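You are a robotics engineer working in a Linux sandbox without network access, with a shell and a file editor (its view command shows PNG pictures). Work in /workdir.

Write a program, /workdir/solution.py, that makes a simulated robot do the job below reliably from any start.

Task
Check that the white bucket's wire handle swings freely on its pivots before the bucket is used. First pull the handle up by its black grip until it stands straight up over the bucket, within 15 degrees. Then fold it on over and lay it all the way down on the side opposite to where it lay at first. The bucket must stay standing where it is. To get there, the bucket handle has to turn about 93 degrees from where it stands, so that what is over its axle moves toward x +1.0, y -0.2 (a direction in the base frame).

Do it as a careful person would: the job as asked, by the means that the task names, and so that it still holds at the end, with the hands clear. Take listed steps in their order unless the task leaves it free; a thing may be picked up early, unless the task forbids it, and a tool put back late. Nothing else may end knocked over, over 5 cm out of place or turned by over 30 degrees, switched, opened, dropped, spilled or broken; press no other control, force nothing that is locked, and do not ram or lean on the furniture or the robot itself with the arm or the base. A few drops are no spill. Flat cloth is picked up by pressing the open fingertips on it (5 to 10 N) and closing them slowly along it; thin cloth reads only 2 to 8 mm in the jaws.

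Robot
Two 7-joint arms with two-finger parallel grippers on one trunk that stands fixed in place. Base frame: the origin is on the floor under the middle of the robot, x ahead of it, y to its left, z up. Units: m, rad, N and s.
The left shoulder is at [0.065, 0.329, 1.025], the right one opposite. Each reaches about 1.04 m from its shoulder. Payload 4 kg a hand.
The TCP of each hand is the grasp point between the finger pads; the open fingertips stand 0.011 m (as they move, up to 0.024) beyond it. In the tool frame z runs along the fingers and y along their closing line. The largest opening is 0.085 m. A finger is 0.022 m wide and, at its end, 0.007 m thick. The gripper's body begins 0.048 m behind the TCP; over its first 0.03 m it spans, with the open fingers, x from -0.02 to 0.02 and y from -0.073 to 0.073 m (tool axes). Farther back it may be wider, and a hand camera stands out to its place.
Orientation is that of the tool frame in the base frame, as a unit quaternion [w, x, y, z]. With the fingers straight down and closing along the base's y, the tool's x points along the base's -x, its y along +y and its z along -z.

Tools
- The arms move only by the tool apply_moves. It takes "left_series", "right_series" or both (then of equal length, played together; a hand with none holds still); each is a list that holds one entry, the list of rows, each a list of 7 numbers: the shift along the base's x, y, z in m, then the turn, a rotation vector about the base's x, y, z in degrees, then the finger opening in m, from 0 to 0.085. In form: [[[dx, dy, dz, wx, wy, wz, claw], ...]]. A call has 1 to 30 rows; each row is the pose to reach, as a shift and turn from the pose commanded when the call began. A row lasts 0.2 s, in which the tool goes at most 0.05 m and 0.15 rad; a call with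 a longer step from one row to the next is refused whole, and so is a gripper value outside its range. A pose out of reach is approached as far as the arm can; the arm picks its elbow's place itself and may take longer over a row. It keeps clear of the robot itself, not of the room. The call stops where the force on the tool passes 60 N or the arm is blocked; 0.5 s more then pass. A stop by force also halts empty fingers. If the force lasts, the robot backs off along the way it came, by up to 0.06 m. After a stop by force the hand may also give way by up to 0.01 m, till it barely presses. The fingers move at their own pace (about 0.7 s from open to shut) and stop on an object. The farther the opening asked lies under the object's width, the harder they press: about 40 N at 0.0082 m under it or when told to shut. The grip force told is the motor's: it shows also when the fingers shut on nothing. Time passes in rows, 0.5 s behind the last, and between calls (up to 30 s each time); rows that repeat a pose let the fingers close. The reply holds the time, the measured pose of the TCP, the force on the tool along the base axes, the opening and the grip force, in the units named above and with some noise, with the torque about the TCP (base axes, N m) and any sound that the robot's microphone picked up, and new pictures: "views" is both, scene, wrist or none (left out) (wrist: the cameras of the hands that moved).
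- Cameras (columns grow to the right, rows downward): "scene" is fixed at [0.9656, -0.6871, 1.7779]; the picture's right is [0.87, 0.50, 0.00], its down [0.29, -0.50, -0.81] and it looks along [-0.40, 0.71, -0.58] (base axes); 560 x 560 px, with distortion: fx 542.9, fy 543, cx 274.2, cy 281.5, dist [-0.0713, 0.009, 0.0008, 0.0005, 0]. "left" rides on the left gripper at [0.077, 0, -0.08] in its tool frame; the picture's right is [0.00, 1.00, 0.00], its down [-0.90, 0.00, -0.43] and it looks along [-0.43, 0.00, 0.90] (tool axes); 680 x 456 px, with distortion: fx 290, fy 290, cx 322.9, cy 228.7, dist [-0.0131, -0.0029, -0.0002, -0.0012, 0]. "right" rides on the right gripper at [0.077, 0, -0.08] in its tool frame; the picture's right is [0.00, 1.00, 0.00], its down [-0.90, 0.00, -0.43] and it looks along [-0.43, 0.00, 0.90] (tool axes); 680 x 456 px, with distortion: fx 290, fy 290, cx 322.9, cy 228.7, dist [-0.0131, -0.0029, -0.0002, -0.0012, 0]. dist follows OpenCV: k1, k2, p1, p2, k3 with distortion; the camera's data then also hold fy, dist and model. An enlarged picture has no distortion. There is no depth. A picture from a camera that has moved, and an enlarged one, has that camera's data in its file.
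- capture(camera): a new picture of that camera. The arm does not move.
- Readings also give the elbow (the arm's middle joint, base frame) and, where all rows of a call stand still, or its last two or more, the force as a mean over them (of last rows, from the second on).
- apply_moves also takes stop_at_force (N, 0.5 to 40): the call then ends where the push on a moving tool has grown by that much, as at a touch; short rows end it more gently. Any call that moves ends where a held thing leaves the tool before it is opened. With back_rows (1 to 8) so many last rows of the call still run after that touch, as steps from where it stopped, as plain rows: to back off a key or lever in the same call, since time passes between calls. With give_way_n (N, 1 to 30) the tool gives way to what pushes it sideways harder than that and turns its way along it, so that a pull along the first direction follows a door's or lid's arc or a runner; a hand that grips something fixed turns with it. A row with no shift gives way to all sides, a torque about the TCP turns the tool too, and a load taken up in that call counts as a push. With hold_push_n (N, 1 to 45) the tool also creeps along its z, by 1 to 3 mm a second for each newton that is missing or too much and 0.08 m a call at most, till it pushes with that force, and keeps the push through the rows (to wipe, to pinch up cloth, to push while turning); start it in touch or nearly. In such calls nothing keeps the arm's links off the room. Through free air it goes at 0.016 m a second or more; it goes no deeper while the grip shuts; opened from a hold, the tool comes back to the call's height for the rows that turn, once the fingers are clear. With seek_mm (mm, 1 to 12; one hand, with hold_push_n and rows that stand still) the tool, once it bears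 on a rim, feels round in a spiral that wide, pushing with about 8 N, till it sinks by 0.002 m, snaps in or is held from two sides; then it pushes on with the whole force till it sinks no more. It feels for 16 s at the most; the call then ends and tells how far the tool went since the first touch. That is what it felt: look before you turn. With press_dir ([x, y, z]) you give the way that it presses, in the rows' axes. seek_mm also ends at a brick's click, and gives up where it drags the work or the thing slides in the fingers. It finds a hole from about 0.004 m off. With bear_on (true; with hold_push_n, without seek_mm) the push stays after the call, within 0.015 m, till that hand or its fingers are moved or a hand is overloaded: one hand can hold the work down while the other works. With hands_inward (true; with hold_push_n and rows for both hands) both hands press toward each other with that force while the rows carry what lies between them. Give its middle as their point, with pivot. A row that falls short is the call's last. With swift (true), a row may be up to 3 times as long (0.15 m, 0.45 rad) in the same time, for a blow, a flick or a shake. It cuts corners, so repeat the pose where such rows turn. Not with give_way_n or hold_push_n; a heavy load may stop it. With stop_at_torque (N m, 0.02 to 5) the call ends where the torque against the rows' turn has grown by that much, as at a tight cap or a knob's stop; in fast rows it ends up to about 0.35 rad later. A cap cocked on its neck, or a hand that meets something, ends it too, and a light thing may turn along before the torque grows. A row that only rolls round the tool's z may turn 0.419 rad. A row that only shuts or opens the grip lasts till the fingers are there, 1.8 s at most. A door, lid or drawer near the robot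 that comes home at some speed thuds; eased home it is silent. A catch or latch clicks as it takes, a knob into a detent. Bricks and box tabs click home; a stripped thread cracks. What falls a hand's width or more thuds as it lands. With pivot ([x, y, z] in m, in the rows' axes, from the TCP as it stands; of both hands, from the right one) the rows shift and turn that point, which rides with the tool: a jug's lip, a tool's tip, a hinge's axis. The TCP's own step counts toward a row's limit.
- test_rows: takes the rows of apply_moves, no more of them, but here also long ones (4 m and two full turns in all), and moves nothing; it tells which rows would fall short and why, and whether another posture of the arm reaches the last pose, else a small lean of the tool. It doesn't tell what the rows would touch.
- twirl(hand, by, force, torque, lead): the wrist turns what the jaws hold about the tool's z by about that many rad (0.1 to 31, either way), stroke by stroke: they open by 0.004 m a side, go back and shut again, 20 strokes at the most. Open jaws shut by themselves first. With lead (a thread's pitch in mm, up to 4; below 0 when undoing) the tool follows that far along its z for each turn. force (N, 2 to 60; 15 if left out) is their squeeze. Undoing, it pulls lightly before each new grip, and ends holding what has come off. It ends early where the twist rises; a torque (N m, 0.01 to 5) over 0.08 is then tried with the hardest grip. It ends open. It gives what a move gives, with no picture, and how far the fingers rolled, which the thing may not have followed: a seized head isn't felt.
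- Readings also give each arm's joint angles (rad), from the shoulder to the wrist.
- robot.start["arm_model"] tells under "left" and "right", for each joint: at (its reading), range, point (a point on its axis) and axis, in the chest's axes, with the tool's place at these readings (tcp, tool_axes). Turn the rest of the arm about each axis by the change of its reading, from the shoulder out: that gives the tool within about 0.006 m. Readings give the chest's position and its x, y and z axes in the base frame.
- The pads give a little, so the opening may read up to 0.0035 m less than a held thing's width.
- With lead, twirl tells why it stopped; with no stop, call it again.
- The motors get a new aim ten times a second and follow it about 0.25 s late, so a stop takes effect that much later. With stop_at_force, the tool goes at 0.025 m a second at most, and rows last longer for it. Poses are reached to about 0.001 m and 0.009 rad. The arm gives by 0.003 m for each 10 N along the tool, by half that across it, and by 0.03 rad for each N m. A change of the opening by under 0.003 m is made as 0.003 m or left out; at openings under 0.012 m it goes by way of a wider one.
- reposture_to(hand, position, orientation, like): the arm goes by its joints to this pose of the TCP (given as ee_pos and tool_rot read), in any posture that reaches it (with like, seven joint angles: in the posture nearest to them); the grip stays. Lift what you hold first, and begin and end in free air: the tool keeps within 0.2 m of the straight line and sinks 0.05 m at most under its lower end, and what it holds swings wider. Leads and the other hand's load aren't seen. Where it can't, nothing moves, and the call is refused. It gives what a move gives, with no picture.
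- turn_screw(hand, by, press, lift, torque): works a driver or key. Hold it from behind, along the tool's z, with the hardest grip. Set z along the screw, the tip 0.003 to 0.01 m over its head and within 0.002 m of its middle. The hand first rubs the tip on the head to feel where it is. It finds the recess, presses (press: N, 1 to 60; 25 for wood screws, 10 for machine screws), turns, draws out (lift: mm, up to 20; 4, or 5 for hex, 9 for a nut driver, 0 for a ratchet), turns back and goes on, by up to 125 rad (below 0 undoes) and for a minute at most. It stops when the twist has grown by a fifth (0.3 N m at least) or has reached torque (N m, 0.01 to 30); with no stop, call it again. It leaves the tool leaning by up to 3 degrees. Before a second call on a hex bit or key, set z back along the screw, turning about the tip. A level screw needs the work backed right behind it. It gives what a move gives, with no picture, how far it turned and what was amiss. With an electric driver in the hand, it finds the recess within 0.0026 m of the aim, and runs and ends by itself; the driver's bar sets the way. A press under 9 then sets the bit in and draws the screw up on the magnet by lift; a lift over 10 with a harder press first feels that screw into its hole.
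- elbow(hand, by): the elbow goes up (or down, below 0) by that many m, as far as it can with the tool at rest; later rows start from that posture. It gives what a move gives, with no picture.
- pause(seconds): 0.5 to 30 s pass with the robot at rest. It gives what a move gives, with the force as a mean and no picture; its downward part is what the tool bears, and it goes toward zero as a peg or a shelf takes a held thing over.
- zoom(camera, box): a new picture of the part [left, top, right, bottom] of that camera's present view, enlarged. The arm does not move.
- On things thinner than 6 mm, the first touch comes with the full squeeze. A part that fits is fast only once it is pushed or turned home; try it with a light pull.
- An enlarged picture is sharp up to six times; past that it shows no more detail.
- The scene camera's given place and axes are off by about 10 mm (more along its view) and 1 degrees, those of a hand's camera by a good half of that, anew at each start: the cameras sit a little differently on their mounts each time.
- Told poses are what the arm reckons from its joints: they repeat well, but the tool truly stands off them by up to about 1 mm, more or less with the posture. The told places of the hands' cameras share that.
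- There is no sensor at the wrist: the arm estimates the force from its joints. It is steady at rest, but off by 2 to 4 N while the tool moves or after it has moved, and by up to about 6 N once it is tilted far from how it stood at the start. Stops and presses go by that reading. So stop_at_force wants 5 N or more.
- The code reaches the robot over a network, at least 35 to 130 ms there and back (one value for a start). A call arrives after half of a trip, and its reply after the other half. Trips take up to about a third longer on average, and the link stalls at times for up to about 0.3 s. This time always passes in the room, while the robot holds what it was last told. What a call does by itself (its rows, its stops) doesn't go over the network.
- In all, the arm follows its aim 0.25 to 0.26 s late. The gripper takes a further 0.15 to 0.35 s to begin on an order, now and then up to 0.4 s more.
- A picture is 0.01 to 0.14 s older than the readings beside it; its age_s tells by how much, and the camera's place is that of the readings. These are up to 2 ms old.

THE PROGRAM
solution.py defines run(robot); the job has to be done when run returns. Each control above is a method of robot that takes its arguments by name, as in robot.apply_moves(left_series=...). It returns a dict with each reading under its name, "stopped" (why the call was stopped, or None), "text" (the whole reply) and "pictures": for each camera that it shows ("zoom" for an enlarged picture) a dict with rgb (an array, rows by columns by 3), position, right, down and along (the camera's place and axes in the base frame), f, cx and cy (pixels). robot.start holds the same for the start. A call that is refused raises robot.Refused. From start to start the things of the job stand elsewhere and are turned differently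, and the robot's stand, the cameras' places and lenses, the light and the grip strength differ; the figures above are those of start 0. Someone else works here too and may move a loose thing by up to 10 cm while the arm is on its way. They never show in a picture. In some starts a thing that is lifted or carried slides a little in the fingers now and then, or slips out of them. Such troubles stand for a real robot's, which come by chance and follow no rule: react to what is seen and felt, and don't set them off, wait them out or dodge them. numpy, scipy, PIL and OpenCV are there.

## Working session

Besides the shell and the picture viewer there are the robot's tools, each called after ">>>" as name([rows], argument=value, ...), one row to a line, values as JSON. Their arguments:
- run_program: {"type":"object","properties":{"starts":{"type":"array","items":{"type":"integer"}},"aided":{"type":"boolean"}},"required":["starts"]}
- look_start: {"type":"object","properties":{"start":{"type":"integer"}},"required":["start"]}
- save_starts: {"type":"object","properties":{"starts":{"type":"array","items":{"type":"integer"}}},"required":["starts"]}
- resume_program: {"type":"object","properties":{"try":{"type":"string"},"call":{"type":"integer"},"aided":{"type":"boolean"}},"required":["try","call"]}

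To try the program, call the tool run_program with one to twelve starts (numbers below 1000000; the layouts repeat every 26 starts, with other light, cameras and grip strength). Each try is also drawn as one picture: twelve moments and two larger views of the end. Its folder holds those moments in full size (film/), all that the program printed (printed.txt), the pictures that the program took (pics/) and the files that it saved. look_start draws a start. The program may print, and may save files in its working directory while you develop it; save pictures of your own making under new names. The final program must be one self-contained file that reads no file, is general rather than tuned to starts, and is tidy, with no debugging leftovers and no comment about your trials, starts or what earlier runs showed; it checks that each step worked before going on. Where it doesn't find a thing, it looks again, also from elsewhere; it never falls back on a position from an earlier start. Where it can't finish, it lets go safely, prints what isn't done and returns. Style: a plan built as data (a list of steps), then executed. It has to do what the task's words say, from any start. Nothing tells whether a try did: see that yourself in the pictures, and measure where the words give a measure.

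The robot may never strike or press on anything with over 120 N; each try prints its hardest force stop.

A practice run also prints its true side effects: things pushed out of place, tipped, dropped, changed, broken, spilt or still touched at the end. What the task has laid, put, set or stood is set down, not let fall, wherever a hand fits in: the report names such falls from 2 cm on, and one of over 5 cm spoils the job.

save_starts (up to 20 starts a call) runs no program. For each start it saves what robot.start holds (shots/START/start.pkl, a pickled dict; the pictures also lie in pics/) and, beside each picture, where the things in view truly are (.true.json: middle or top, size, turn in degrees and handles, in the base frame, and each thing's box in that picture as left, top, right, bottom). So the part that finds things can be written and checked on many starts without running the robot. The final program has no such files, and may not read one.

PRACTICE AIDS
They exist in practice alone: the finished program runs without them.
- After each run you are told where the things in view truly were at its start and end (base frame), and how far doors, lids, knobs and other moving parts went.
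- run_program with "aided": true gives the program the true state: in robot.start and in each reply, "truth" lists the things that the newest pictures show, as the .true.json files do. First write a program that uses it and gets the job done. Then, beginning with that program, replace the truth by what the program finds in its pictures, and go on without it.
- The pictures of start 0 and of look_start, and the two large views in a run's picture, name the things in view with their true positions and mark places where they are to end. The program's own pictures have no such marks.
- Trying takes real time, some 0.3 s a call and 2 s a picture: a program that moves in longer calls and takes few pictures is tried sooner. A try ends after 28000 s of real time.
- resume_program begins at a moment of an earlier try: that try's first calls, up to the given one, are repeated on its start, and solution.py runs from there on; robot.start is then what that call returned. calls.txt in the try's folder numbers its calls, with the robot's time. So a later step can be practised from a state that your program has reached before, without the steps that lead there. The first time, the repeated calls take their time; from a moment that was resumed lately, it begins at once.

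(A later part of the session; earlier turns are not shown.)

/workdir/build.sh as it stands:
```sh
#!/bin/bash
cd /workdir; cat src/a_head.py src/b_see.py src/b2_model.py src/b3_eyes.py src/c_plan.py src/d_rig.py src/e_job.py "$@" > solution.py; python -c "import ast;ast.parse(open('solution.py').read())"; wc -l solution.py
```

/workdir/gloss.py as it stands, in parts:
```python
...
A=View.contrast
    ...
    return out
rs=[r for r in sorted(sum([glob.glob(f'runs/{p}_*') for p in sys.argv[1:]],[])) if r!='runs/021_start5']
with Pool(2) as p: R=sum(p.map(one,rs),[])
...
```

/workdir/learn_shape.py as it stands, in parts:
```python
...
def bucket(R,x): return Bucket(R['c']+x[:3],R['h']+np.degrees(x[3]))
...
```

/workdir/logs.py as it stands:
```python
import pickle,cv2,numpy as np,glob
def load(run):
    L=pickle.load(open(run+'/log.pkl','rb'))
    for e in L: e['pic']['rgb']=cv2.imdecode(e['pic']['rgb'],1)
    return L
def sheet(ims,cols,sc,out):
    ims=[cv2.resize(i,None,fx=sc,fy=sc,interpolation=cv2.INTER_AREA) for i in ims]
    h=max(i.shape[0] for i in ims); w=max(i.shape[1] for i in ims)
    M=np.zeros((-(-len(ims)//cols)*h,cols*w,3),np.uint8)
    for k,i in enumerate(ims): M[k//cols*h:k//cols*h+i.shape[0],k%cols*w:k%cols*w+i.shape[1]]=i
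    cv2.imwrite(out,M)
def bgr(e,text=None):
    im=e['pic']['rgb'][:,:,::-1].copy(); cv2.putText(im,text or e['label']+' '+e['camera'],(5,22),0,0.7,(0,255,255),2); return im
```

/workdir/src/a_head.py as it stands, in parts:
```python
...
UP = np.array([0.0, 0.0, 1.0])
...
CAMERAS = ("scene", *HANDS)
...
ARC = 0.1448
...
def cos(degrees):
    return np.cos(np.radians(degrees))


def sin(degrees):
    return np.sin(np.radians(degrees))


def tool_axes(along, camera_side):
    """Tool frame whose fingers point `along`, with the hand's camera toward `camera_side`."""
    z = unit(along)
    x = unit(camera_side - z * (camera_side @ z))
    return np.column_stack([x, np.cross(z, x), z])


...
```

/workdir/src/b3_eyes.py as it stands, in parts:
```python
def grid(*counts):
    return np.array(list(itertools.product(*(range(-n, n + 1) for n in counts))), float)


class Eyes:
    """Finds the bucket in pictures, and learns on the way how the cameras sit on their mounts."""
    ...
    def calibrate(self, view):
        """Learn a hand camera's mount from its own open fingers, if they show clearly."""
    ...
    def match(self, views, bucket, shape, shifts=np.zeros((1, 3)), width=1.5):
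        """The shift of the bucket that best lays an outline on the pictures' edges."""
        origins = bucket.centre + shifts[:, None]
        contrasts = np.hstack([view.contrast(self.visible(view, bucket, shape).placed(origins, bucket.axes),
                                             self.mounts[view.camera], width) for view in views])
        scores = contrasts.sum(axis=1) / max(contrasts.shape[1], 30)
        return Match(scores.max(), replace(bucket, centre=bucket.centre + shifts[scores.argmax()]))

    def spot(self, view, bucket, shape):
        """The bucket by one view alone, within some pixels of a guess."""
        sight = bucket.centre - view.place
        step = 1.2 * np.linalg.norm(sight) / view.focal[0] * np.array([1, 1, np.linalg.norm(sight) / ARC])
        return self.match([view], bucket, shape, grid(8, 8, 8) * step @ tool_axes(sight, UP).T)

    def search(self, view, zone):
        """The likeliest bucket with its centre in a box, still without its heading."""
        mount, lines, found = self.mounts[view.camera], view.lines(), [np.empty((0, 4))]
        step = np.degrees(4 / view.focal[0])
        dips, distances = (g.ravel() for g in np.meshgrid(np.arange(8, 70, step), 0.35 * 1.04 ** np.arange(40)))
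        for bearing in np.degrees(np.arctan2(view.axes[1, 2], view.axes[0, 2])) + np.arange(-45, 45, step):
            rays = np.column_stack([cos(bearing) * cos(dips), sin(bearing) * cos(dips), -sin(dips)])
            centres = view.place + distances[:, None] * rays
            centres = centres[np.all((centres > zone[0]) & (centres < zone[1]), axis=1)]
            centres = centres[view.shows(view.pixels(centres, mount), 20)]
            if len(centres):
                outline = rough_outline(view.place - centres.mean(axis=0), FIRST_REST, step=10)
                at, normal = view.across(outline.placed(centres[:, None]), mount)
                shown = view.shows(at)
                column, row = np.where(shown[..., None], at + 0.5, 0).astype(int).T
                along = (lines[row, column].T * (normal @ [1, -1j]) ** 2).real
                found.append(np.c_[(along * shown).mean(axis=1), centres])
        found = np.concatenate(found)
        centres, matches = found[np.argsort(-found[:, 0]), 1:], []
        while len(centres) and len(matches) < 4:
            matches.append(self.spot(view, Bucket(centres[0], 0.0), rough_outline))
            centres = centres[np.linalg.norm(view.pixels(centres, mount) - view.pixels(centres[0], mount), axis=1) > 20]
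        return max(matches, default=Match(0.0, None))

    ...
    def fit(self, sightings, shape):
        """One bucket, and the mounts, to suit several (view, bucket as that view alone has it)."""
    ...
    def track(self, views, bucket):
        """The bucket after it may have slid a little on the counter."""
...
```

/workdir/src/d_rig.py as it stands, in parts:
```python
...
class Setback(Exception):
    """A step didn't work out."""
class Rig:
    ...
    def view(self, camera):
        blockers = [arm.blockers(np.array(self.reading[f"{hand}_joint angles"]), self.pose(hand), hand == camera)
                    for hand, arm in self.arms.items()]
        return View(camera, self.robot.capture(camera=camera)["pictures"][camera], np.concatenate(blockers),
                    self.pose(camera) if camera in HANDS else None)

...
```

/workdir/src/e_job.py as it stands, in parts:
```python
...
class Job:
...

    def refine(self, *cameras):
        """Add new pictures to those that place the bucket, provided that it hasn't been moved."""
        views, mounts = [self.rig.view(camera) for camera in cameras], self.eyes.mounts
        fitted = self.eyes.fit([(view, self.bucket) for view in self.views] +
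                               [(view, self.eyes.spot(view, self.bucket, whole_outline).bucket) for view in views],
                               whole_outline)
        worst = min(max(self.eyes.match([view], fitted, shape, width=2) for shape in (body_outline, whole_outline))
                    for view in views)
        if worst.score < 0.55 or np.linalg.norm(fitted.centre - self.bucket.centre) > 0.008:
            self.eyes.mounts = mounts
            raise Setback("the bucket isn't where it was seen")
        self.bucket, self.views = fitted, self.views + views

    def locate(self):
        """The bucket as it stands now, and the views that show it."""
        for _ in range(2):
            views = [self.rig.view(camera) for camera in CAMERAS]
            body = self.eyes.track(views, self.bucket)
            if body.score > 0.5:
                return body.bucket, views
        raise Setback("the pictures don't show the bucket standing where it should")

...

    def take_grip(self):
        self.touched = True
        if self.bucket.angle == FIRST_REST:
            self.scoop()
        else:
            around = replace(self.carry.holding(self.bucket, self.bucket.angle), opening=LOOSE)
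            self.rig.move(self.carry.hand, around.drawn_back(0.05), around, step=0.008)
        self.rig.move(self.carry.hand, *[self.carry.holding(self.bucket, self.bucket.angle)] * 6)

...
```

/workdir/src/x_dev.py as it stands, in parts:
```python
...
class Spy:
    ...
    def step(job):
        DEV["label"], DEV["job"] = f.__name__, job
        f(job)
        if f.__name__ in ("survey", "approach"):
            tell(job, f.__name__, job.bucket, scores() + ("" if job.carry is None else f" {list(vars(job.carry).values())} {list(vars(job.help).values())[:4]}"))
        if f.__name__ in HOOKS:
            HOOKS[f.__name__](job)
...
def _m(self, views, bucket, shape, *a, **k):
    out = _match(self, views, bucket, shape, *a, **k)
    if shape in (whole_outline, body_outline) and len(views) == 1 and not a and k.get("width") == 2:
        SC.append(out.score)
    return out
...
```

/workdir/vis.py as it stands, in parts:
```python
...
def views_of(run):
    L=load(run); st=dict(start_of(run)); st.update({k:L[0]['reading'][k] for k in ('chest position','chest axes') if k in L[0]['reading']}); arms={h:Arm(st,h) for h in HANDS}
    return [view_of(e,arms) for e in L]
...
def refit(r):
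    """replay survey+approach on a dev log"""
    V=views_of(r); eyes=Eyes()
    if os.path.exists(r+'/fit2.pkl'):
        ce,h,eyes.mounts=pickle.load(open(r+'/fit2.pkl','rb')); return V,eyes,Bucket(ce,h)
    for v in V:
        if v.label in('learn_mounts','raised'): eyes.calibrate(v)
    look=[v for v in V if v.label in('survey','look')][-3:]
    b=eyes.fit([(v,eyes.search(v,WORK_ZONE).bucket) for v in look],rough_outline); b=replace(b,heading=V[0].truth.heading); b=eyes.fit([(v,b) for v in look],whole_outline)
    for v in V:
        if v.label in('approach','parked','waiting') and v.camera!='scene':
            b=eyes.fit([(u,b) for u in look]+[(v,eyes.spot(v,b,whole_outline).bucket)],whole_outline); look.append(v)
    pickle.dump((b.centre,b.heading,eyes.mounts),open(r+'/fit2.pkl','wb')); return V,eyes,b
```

```bash
cd /workdir && python rep2.py 030_start1043 4 && cp pics/ov.png pics/ov1.png && python rep2.py 030_start2018 2
```

```text
left True [-3.69 -6.35 11.93 -3.69  1.77  3.58]
right True [ 3.7   3.89  1.89 -5.27 -3.12  7.32]
[  -2.8     2.51    0.66 -149.41]
[-0.57  1.41  0.4  -0.15]
  spot [('left', np.float32(0.7), array([-1.52, -6.11, -4.64, -0.15])), ('right', np.float32(0.9), array([-0.56,  0.51, -1.19, -0.15]))] before [np.float32(0.45), np.float32(0.89)]
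[-0.98 -0.57  0.19 -0.01] [np.float32(0.74), np.float32(0.94), np.float32(0.8), np.float32(0.51), np.float32(0.92)]
     {'scene': array([-9.73,  5.41, 15.26,  0.7 , 25.18,  5.91]), 'left': array([-4.79, -6.  , 11.78,  0.17,  9.46, -1.02]), 'right': array([ 4.05,  3.96,  1.89, -4.58, -5.61,  8.46])}
  spot [('left', np.float32(0.69), array([-2.73,  0.71,  0.94, -0.01]))] before [np.float32(0.55)]
[-0.85 -0.07 -0.11 -0.04] [np.float32(0.74), np.float32(0.93), np.float32(0.8), np.float32(0.51), np.float32(0.92), np.float32(0.58)]
     {'scene': array([-9.55,  5.88, 15.31,  0.66, 25.45,  6.27]), 'left': array([-4.4 , -6.06, 11.75, -0.6 ,  6.59,  0.23]), 'right': array([ 4.08,  3.96,  1.9 , -4.56, -5.8 ,  8.6 ])}
  spot [('left', np.float32(0.58), array([ -1.69, -16.2 ,   0.76,  -0.04]))] before [np.float32(0.14)]
[-0.75 -0.08 -0.26 -0.13] [np.float32(0.74), np.float32(0.93), np.float32(0.8), np.float32(0.56), np.float32(0.92), np.float32(0.56), np.float32(0.14)]
     {'scene': array([-10.09,   6.05,  15.37,   0.65,  26.22,   7.41]), 'left': array([-4.37, -6.06, 11.74, -0.63,  6.24,  0.18]), 'right': array([ 4.04,  3.95,  1.9 , -4.68, -5.55,  8.43])}
left body 0.95 (52) grip -0.02 (35)
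right body 0.92 (61) grip 0.00 (0)
left body 0.95 (56) grip 0.11 (48)
left body nan (0) grip 0.14 (48)
left True [-0.49  4.29  5.64  0.31 -2.01 -4.61]
right True [ 3.36  6.64  0.08 -9.61 -9.   -4.51]
[ -0.36   1.56   1.6  112.62]
[0.45 3.09 1.48 0.1 ]
  spot [('left', np.float32(0.87), array([ 13.08, -17.09, -13.87,   0.1 ])), ('right', np.float32(0.9), array([0.24, 2.16, 0.35, 0.1 ]))] before [np.float32(0.17), np.float32(0.59)]
[-0.93  1.15 -0.2   0.43] [np.float32(0.92), np.float32(0.79), np.float32(0.92), np.float32(0.28), np.float32(0.86)]
     {'scene': array([ 4.27,  9.65,  3.81,  5.69,  5.04, -6.58]), 'left': array([-0.92,  3.64,  5.91, -7.5 ,  0.98, -6.3 ]), 'right': array([  2.41,   5.97,   0.29, -17.05,  -2.51,  -8.04])}
left body 0.28 (68) grip 0.00 (0)
right body 0.78 (91) grip 1.00 (48)/workdir/rep2.py:19: RuntimeWarning: Mean of empty slice.
  print(v.camera,'body %.2f (%d)'%(c[~O.black].mean(),(~O.black).sum()),'grip %.2f (%d)'%(c[O.black].sum()/max(1,O.black.sum()),O.black.sum()))
numpy/_core/_methods.py:144: RuntimeWarning: invalid value encountered in divide
  ret = ret.dtype.type(ret / rcount)
```

View /workdir/pics/ov1.png

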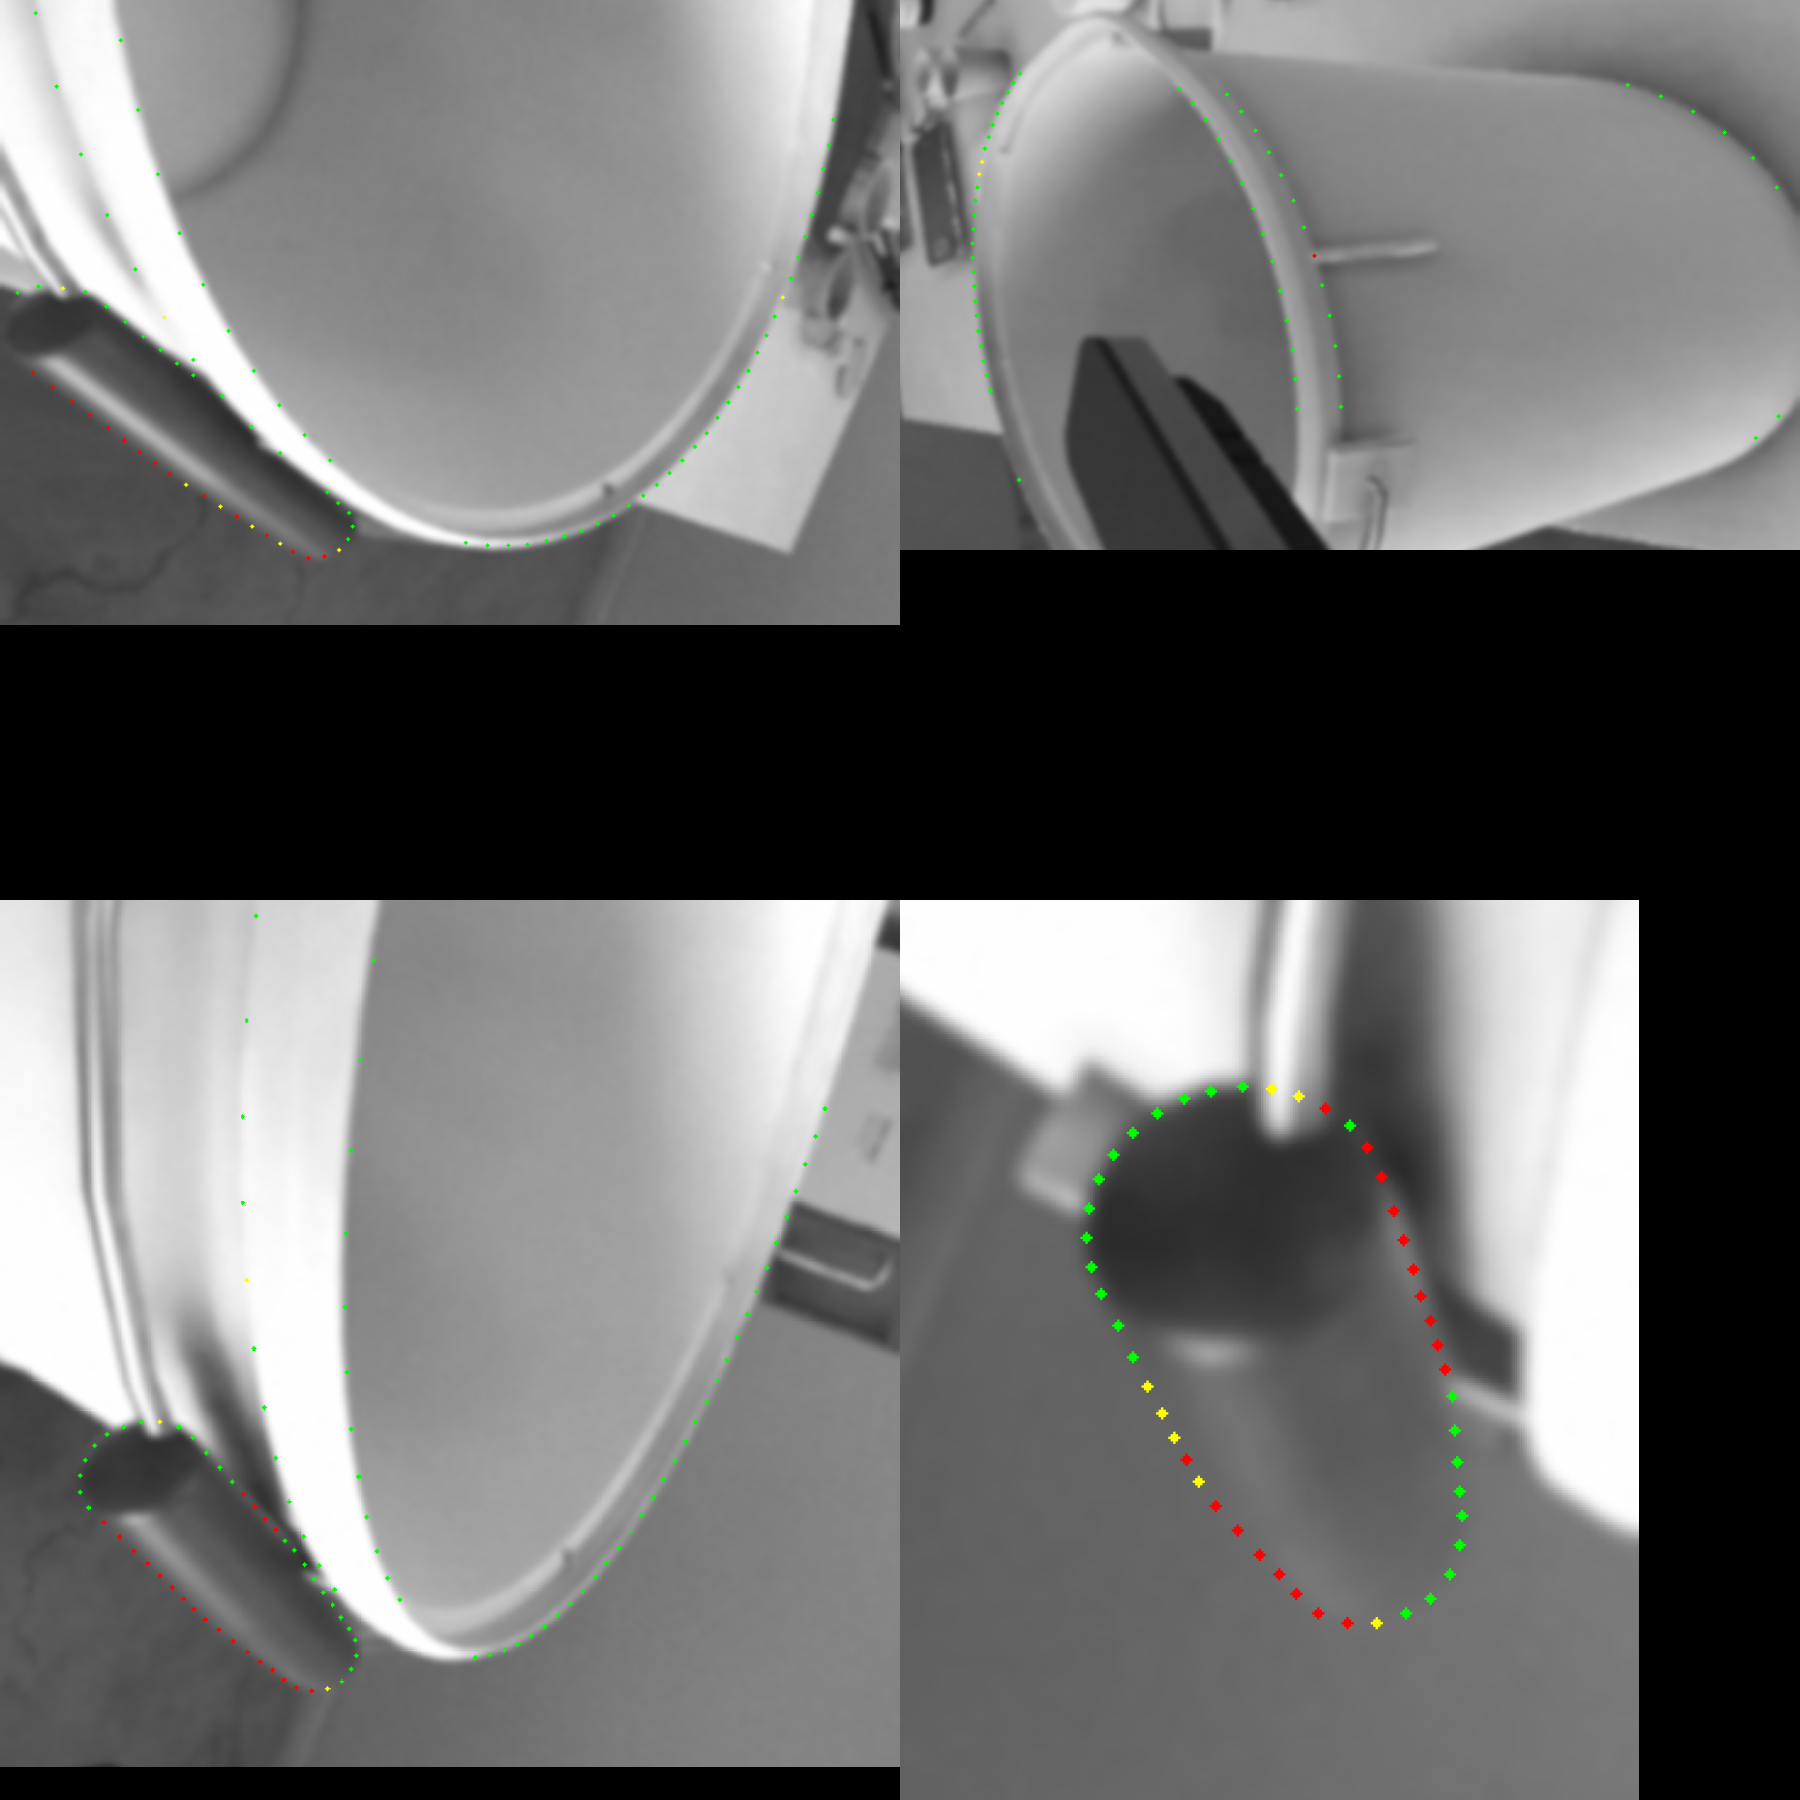

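View /workdir/pics/ov.png

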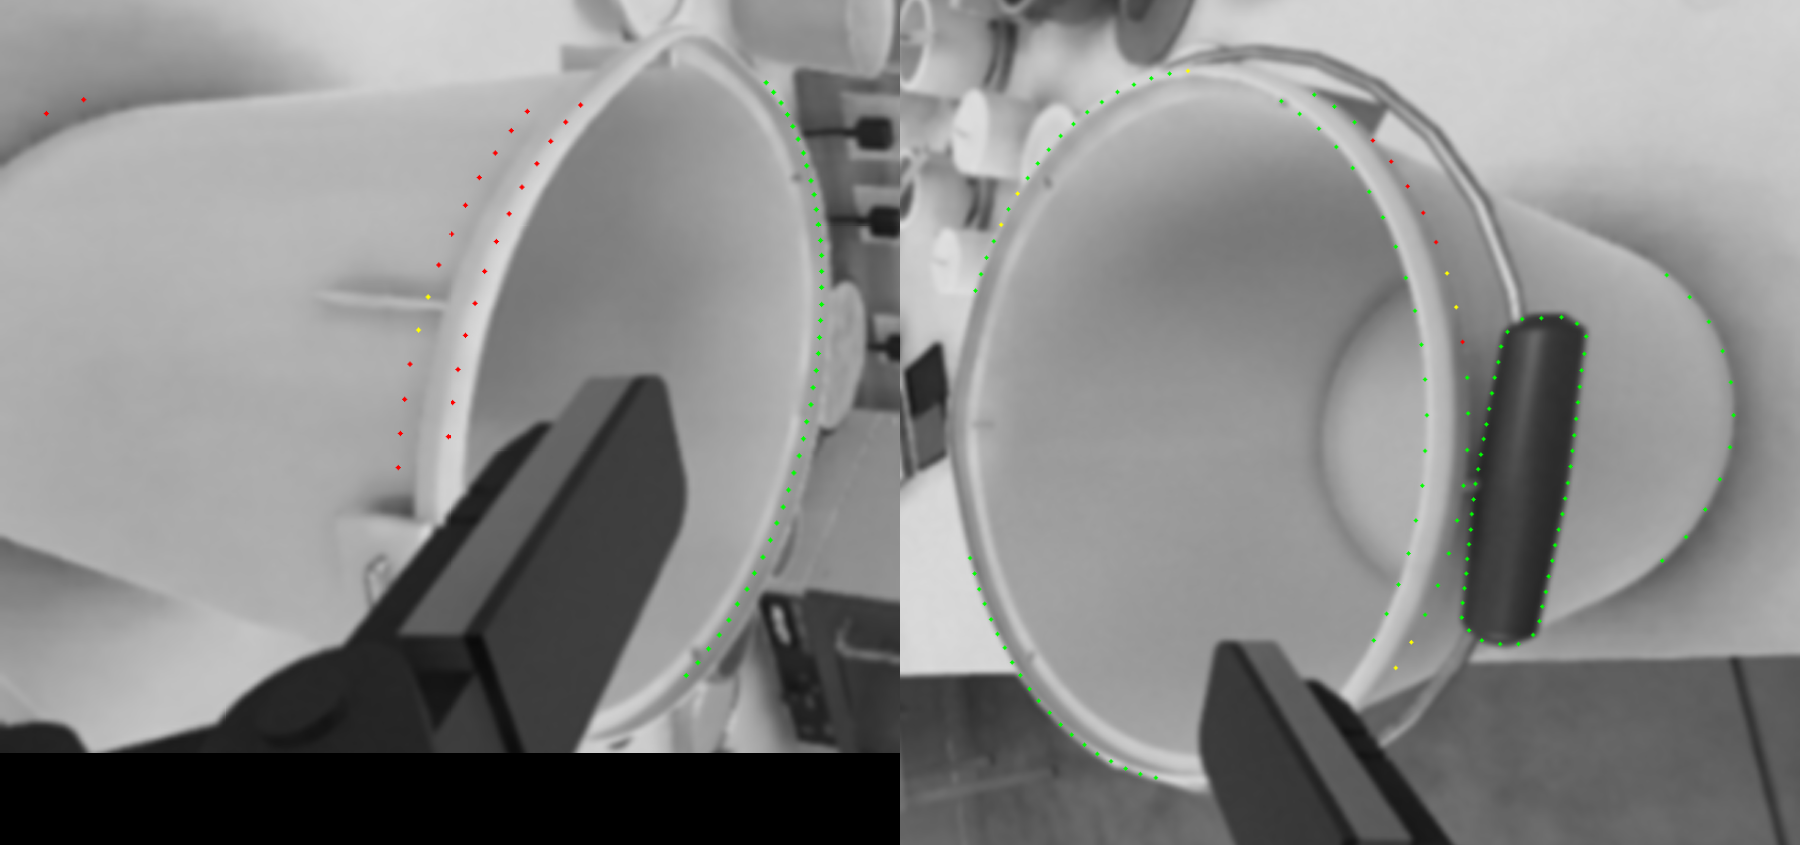

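```bash
cd /workdir && cat > spotstat.py <<'EOF'
exec(open('vis.py').read())
from multiprocessing import Pool
def one(r):
    V=views_of(r); eyes=Eyes(); T=V[0].truth
    for v in V[:2]: eyes.calibrate(v)
    look=[v for v in V if v.label=='survey'][1:4]
    b=eyes.fit([(v,eyes.spot(v,T,rough_outline).bucket) for v in look],rough_outline); b=replace(b,heading=T.heading); b=eyes.fit([(v,b) for v in look],whole_outline)
    ap=[v for v in V if v.label=='approach'][:2]; out=[]
    for v in ap:
        sight=b.centre-v.place; step=1.2*np.linalg.norm(sight)/v.focal[0]*np.array([1,1,np.linalg.norm(sight)/ARC]); A=tool_axes(sight,UP)
        for g in ((8,8,8),(5,5,3)):
            m=eyes.match([v],b,whole_outline,grid(*g)*step@A.T); out+=[*((m.bucket.centre-b.centre)@A/step).round().astype(int),int(100*m.score)]
    return r,np.array(out).reshape(4,4).tolist()
rs=[r for r in sorted(sum([glob.glob(f'runs/{p}_*') for p in sys.argv[1:]],[])) if r!='runs/021_start5']
with Pool(2) as p: R=p.map(one,rs)
for x in R: print(*x)
EOF
python spotstat.py 030 020 021
```

```text
runs/020_start0 [[-1, 1, 0, 85], [-1, 1, 0, 85], [-1, -2, 0, 91], [-1, -2, 0, 91]]
runs/020_start14 [[-2, 2, 1, 96], [-2, 2, 1, 96], [0, -2, 0, 93], [0, -2, 0, 93]]
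runs/020_start15 [[-1, 0, 1, 94], [-1, 0, 1, 94], [-1, 0, 1, 91], [-1, 0, 1, 91]]
runs/020_start18 [[-1, 0, 1, 87], [-1, 0, 1, 87], [-1, -2, -1, 95], [-1, -2, -1, 95]]
runs/020_start19 [[-1, 1, 1, 86], [-1, 1, 1, 86], [1, -1, -1, 88], [1, -1, -1, 88]]
runs/020_start2 [[-1, -1, 1, 94], [-1, -1, 1, 94], [-1, 1, 0, 89], [-1, 1, 0, 89]]
runs/020_start3 [[0, 1, 0, 98], [0, 1, 0, 98], [-1, 0, 0, 92], [-1, 0, 0, 92]]
runs/020_start4 [[1, 0, 0, 82], [1, 0, 0, 82], [0, 1, 1, 93], [0, 1, 1, 93]]
runs/021_start11 [[0, 0, 0, 85], [0, 0, 0, 85], [0, 0, 0, 94], [0, 0, 0, 94]]
runs/021_start12 [[0, 1, 1, 86], [0, 1, 1, 86], [0, 2, 0, 83], [0, 2, 0, 83]]
runs/021_start16 [[0, 1, 1, 89], [0, 1, 1, 89], [-1, 0, 0, 85], [-1, 0, 0, 85]]
runs/021_start21 [[-1, 1, 1, 88], [-1, 1, 1, 88], [0, -1, 0, 88], [0, -1, 0, 88]]
runs/021_start22 [[2, 1, 0, 83], [2, 1, 0, 83], [-1, 1, 0, 86], [-1, 1, 0, 86]]
runs/021_start24 [[0, 1, 0, 89], [0, 1, 0, 89], [-1, 1, 0, 84], [-1, 1, 0, 84]]
runs/021_start25 [[1, 0, 1, 78], [1, 0, 1, 78], [-1, 0, 0, 92], [-1, 0, 0, 92]]
runs/021_start6 [[0, 0, 1, 84], [0, 0, 1, 84], [0, 1, 0, 80], [0, 1, 0, 80]]
runs/021_start8 [[0, 2, 0, 88], [0, 2, 0, 88], [0, -1, -1, 93], [0, -1, -1, 93]]
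runs/021_start9 [[0, 0, 1, 89], [0, 0, 1, 89], [-1, -1, 0, 92], [-1, -1, 0, 92]]
runs/030_start1043 [[0, 2, 2, 70], [0, 2, 2, 70], [-1, 0, 0, 90], [-1, 0, 0, 90]]
runs/030_start2014 [[0, 0, 0, 87], [0, 0, 0, 87], [-1, -1, 0, 81], [-1, -1, 0, 81]]
runs/030_start2015 [[1, 1, 0, 91], [1, 1, 0, 91], [-2, 0, 1, 86], [-2, 0, 1, 86]]
runs/030_start2016 [[0, 1, 1, 95], [0, 1, 1, 95], [0, -2, 0, 88], [0, -2, 0, 88]]
runs/030_start2017 [[-1, 2, 0, 94], [-1, 2, 0, 94], [-1, 1, 0, 89], [-1, 1, 0, 89]]
runs/030_start2018 [[-1, 3, 5, 87], [2, 4, 0, 83], [-1, 0, 0, 89], [-1, 0, 0, 89]]
runs/030_start2019 [[1, 1, 0, 87], [1, 1, 0, 87], [0, 1, 0, 85], [0, 1, 0, 85]]
runs/030_start2020 [[1, -1, 0, 89], [1, -1, 0, 89], [-1, 0, 0, 94], [-1, 0, 0, 94]]
runs/030_start2021 [[1, 1, 0, 88], [1, 1, 0, 88], [0, 0, -1, 87], [0, 0, -1, 87]]
runs/030_start2022 [[-3, 0, 5, 91], [1, 0, -1, 84], [-1, 0, 1, 88], [-1, 0, 1, 88]]
runs/030_start2023 [[1, -1, 0, 84], [1, -1, 0, 84], [0, 0, 0, 90], [0, 0, 0, 90]]
runs/030_start2024 [[0, 2, 1, 81], [0, 2, 1, 81], [-1, -1, 0, 95], [-1, -1, 0, 95]]
```

```bash
cd /workdir && python - <<'EOF'
s=open('src/e_job.py').read()
a=s.index("    def refine(self"); b=s.index("    def locate(self")
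s=s[:a]+'''    def refine(self, *cameras):
        """Add these cameras' pictures to those that place the bucket, provided that it hasn't been moved."""
        views, mounts = [self.rig.view(camera) for camera in CAMERAS], self.eyes.mounts
        added = [view for view in views if view.camera in cameras]
        sightings = [(view, self.eyes.spot(view, self.bucket, whole_outline, (6, 6, 3)).bucket) for view in added]
        fitted = self.eyes.fit([(view, self.bucket) for view in self.views] + sightings, whole_outline)
        if (self.eyes.match(views, fitted, body_outline, width=2).score < 0.6
                or np.linalg.norm(fitted.centre - self.bucket.centre) > 0.008):
            self.eyes.mounts = mounts
            raise Setback("the bucket isn't where it was seen")
        self.bucket, self.views = fitted, self.views + added

'''+s[b:]
open('src/e_job.py','w').write(s)
s=open('src/b3_eyes.py').read()
old=s[s.index("    def spot(self"):s.index("    def search(self")]
new='''    def spot(self, view, bucket, shape, steps=(8, 8, 8)):
        """The bucket by one view alone, within so many pixel-sized steps of a guess: up, across and in depth."""
        sight = bucket.centre - view.place
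        step = 1.2 * np.linalg.norm(sight) / view.focal[0] * np.array([1, 1, np.linalg.norm(sight) / ARC])
        return self.match([view], bucket, shape, grid(*steps) * step @ tool_axes(sight, UP).T)

'''
open('src/b3_eyes.py','w').write(s.replace(old,new))
s=open('src/x_dev.py').read()
s=s.replace('if shape in (whole_outline, body_outline) and len(views) == 1 and not a and k.get("width") == 2:','if shape is body_outline and len(views) == 3 and not a and k.get("width") == 2:')
open('src/x_dev.py','w').write(s)
EOF
cat > movedtest.py <<'EOF'
# how the pooled body score falls when the model is off by d (as if the bucket had been moved by d)
exec(open('vis.py').read())
for r in sys.argv[1:]:
    V=views_of('runs/'+r); eyes=Eyes(); eyes.mounts=pickle.load(open(f'runs/{r}/mounts.pkl','rb'))
    vs=[v for v in V if v.label=='take_grip'][:3]; b=eyes.track(vs,vs[0].truth).bucket
    print(r,[round(float(max(eyes.match(vs,replace(b,centre=b.centre+d*np.array([cos(a),sin(a),0])),body_outline,width=2).score for a in range(0,360,20))),2) for d in (0,.002,.004,.006,.01,.02,.04,.1)])
EOF
python movedtest.py 030_start2014 030_start2016 030_start2018 030_start2020 030_start2022; ./build.sh src/x_dev.py
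```

```text
030_start2014 [0.88, 0.88, 0.83, 0.76, 0.58, 0.3, 0.28, 0.22]
030_start2016 [0.81, 0.84, 0.69, 0.62, 0.54, 0.39, 0.25, 0.21]
030_start2018 [0.81, 0.82, 0.76, 0.69, 0.52, 0.33, 0.27, 0.21]
030_start2020 [0.94, 0.97, 0.95, 0.92, 0.76, 0.59, 0.38, 0.26]
030_start2022 [0.81, 0.82, 0.77, 0.7, 0.57, 0.42, 0.25, 0.27]
1095 solution.py
```

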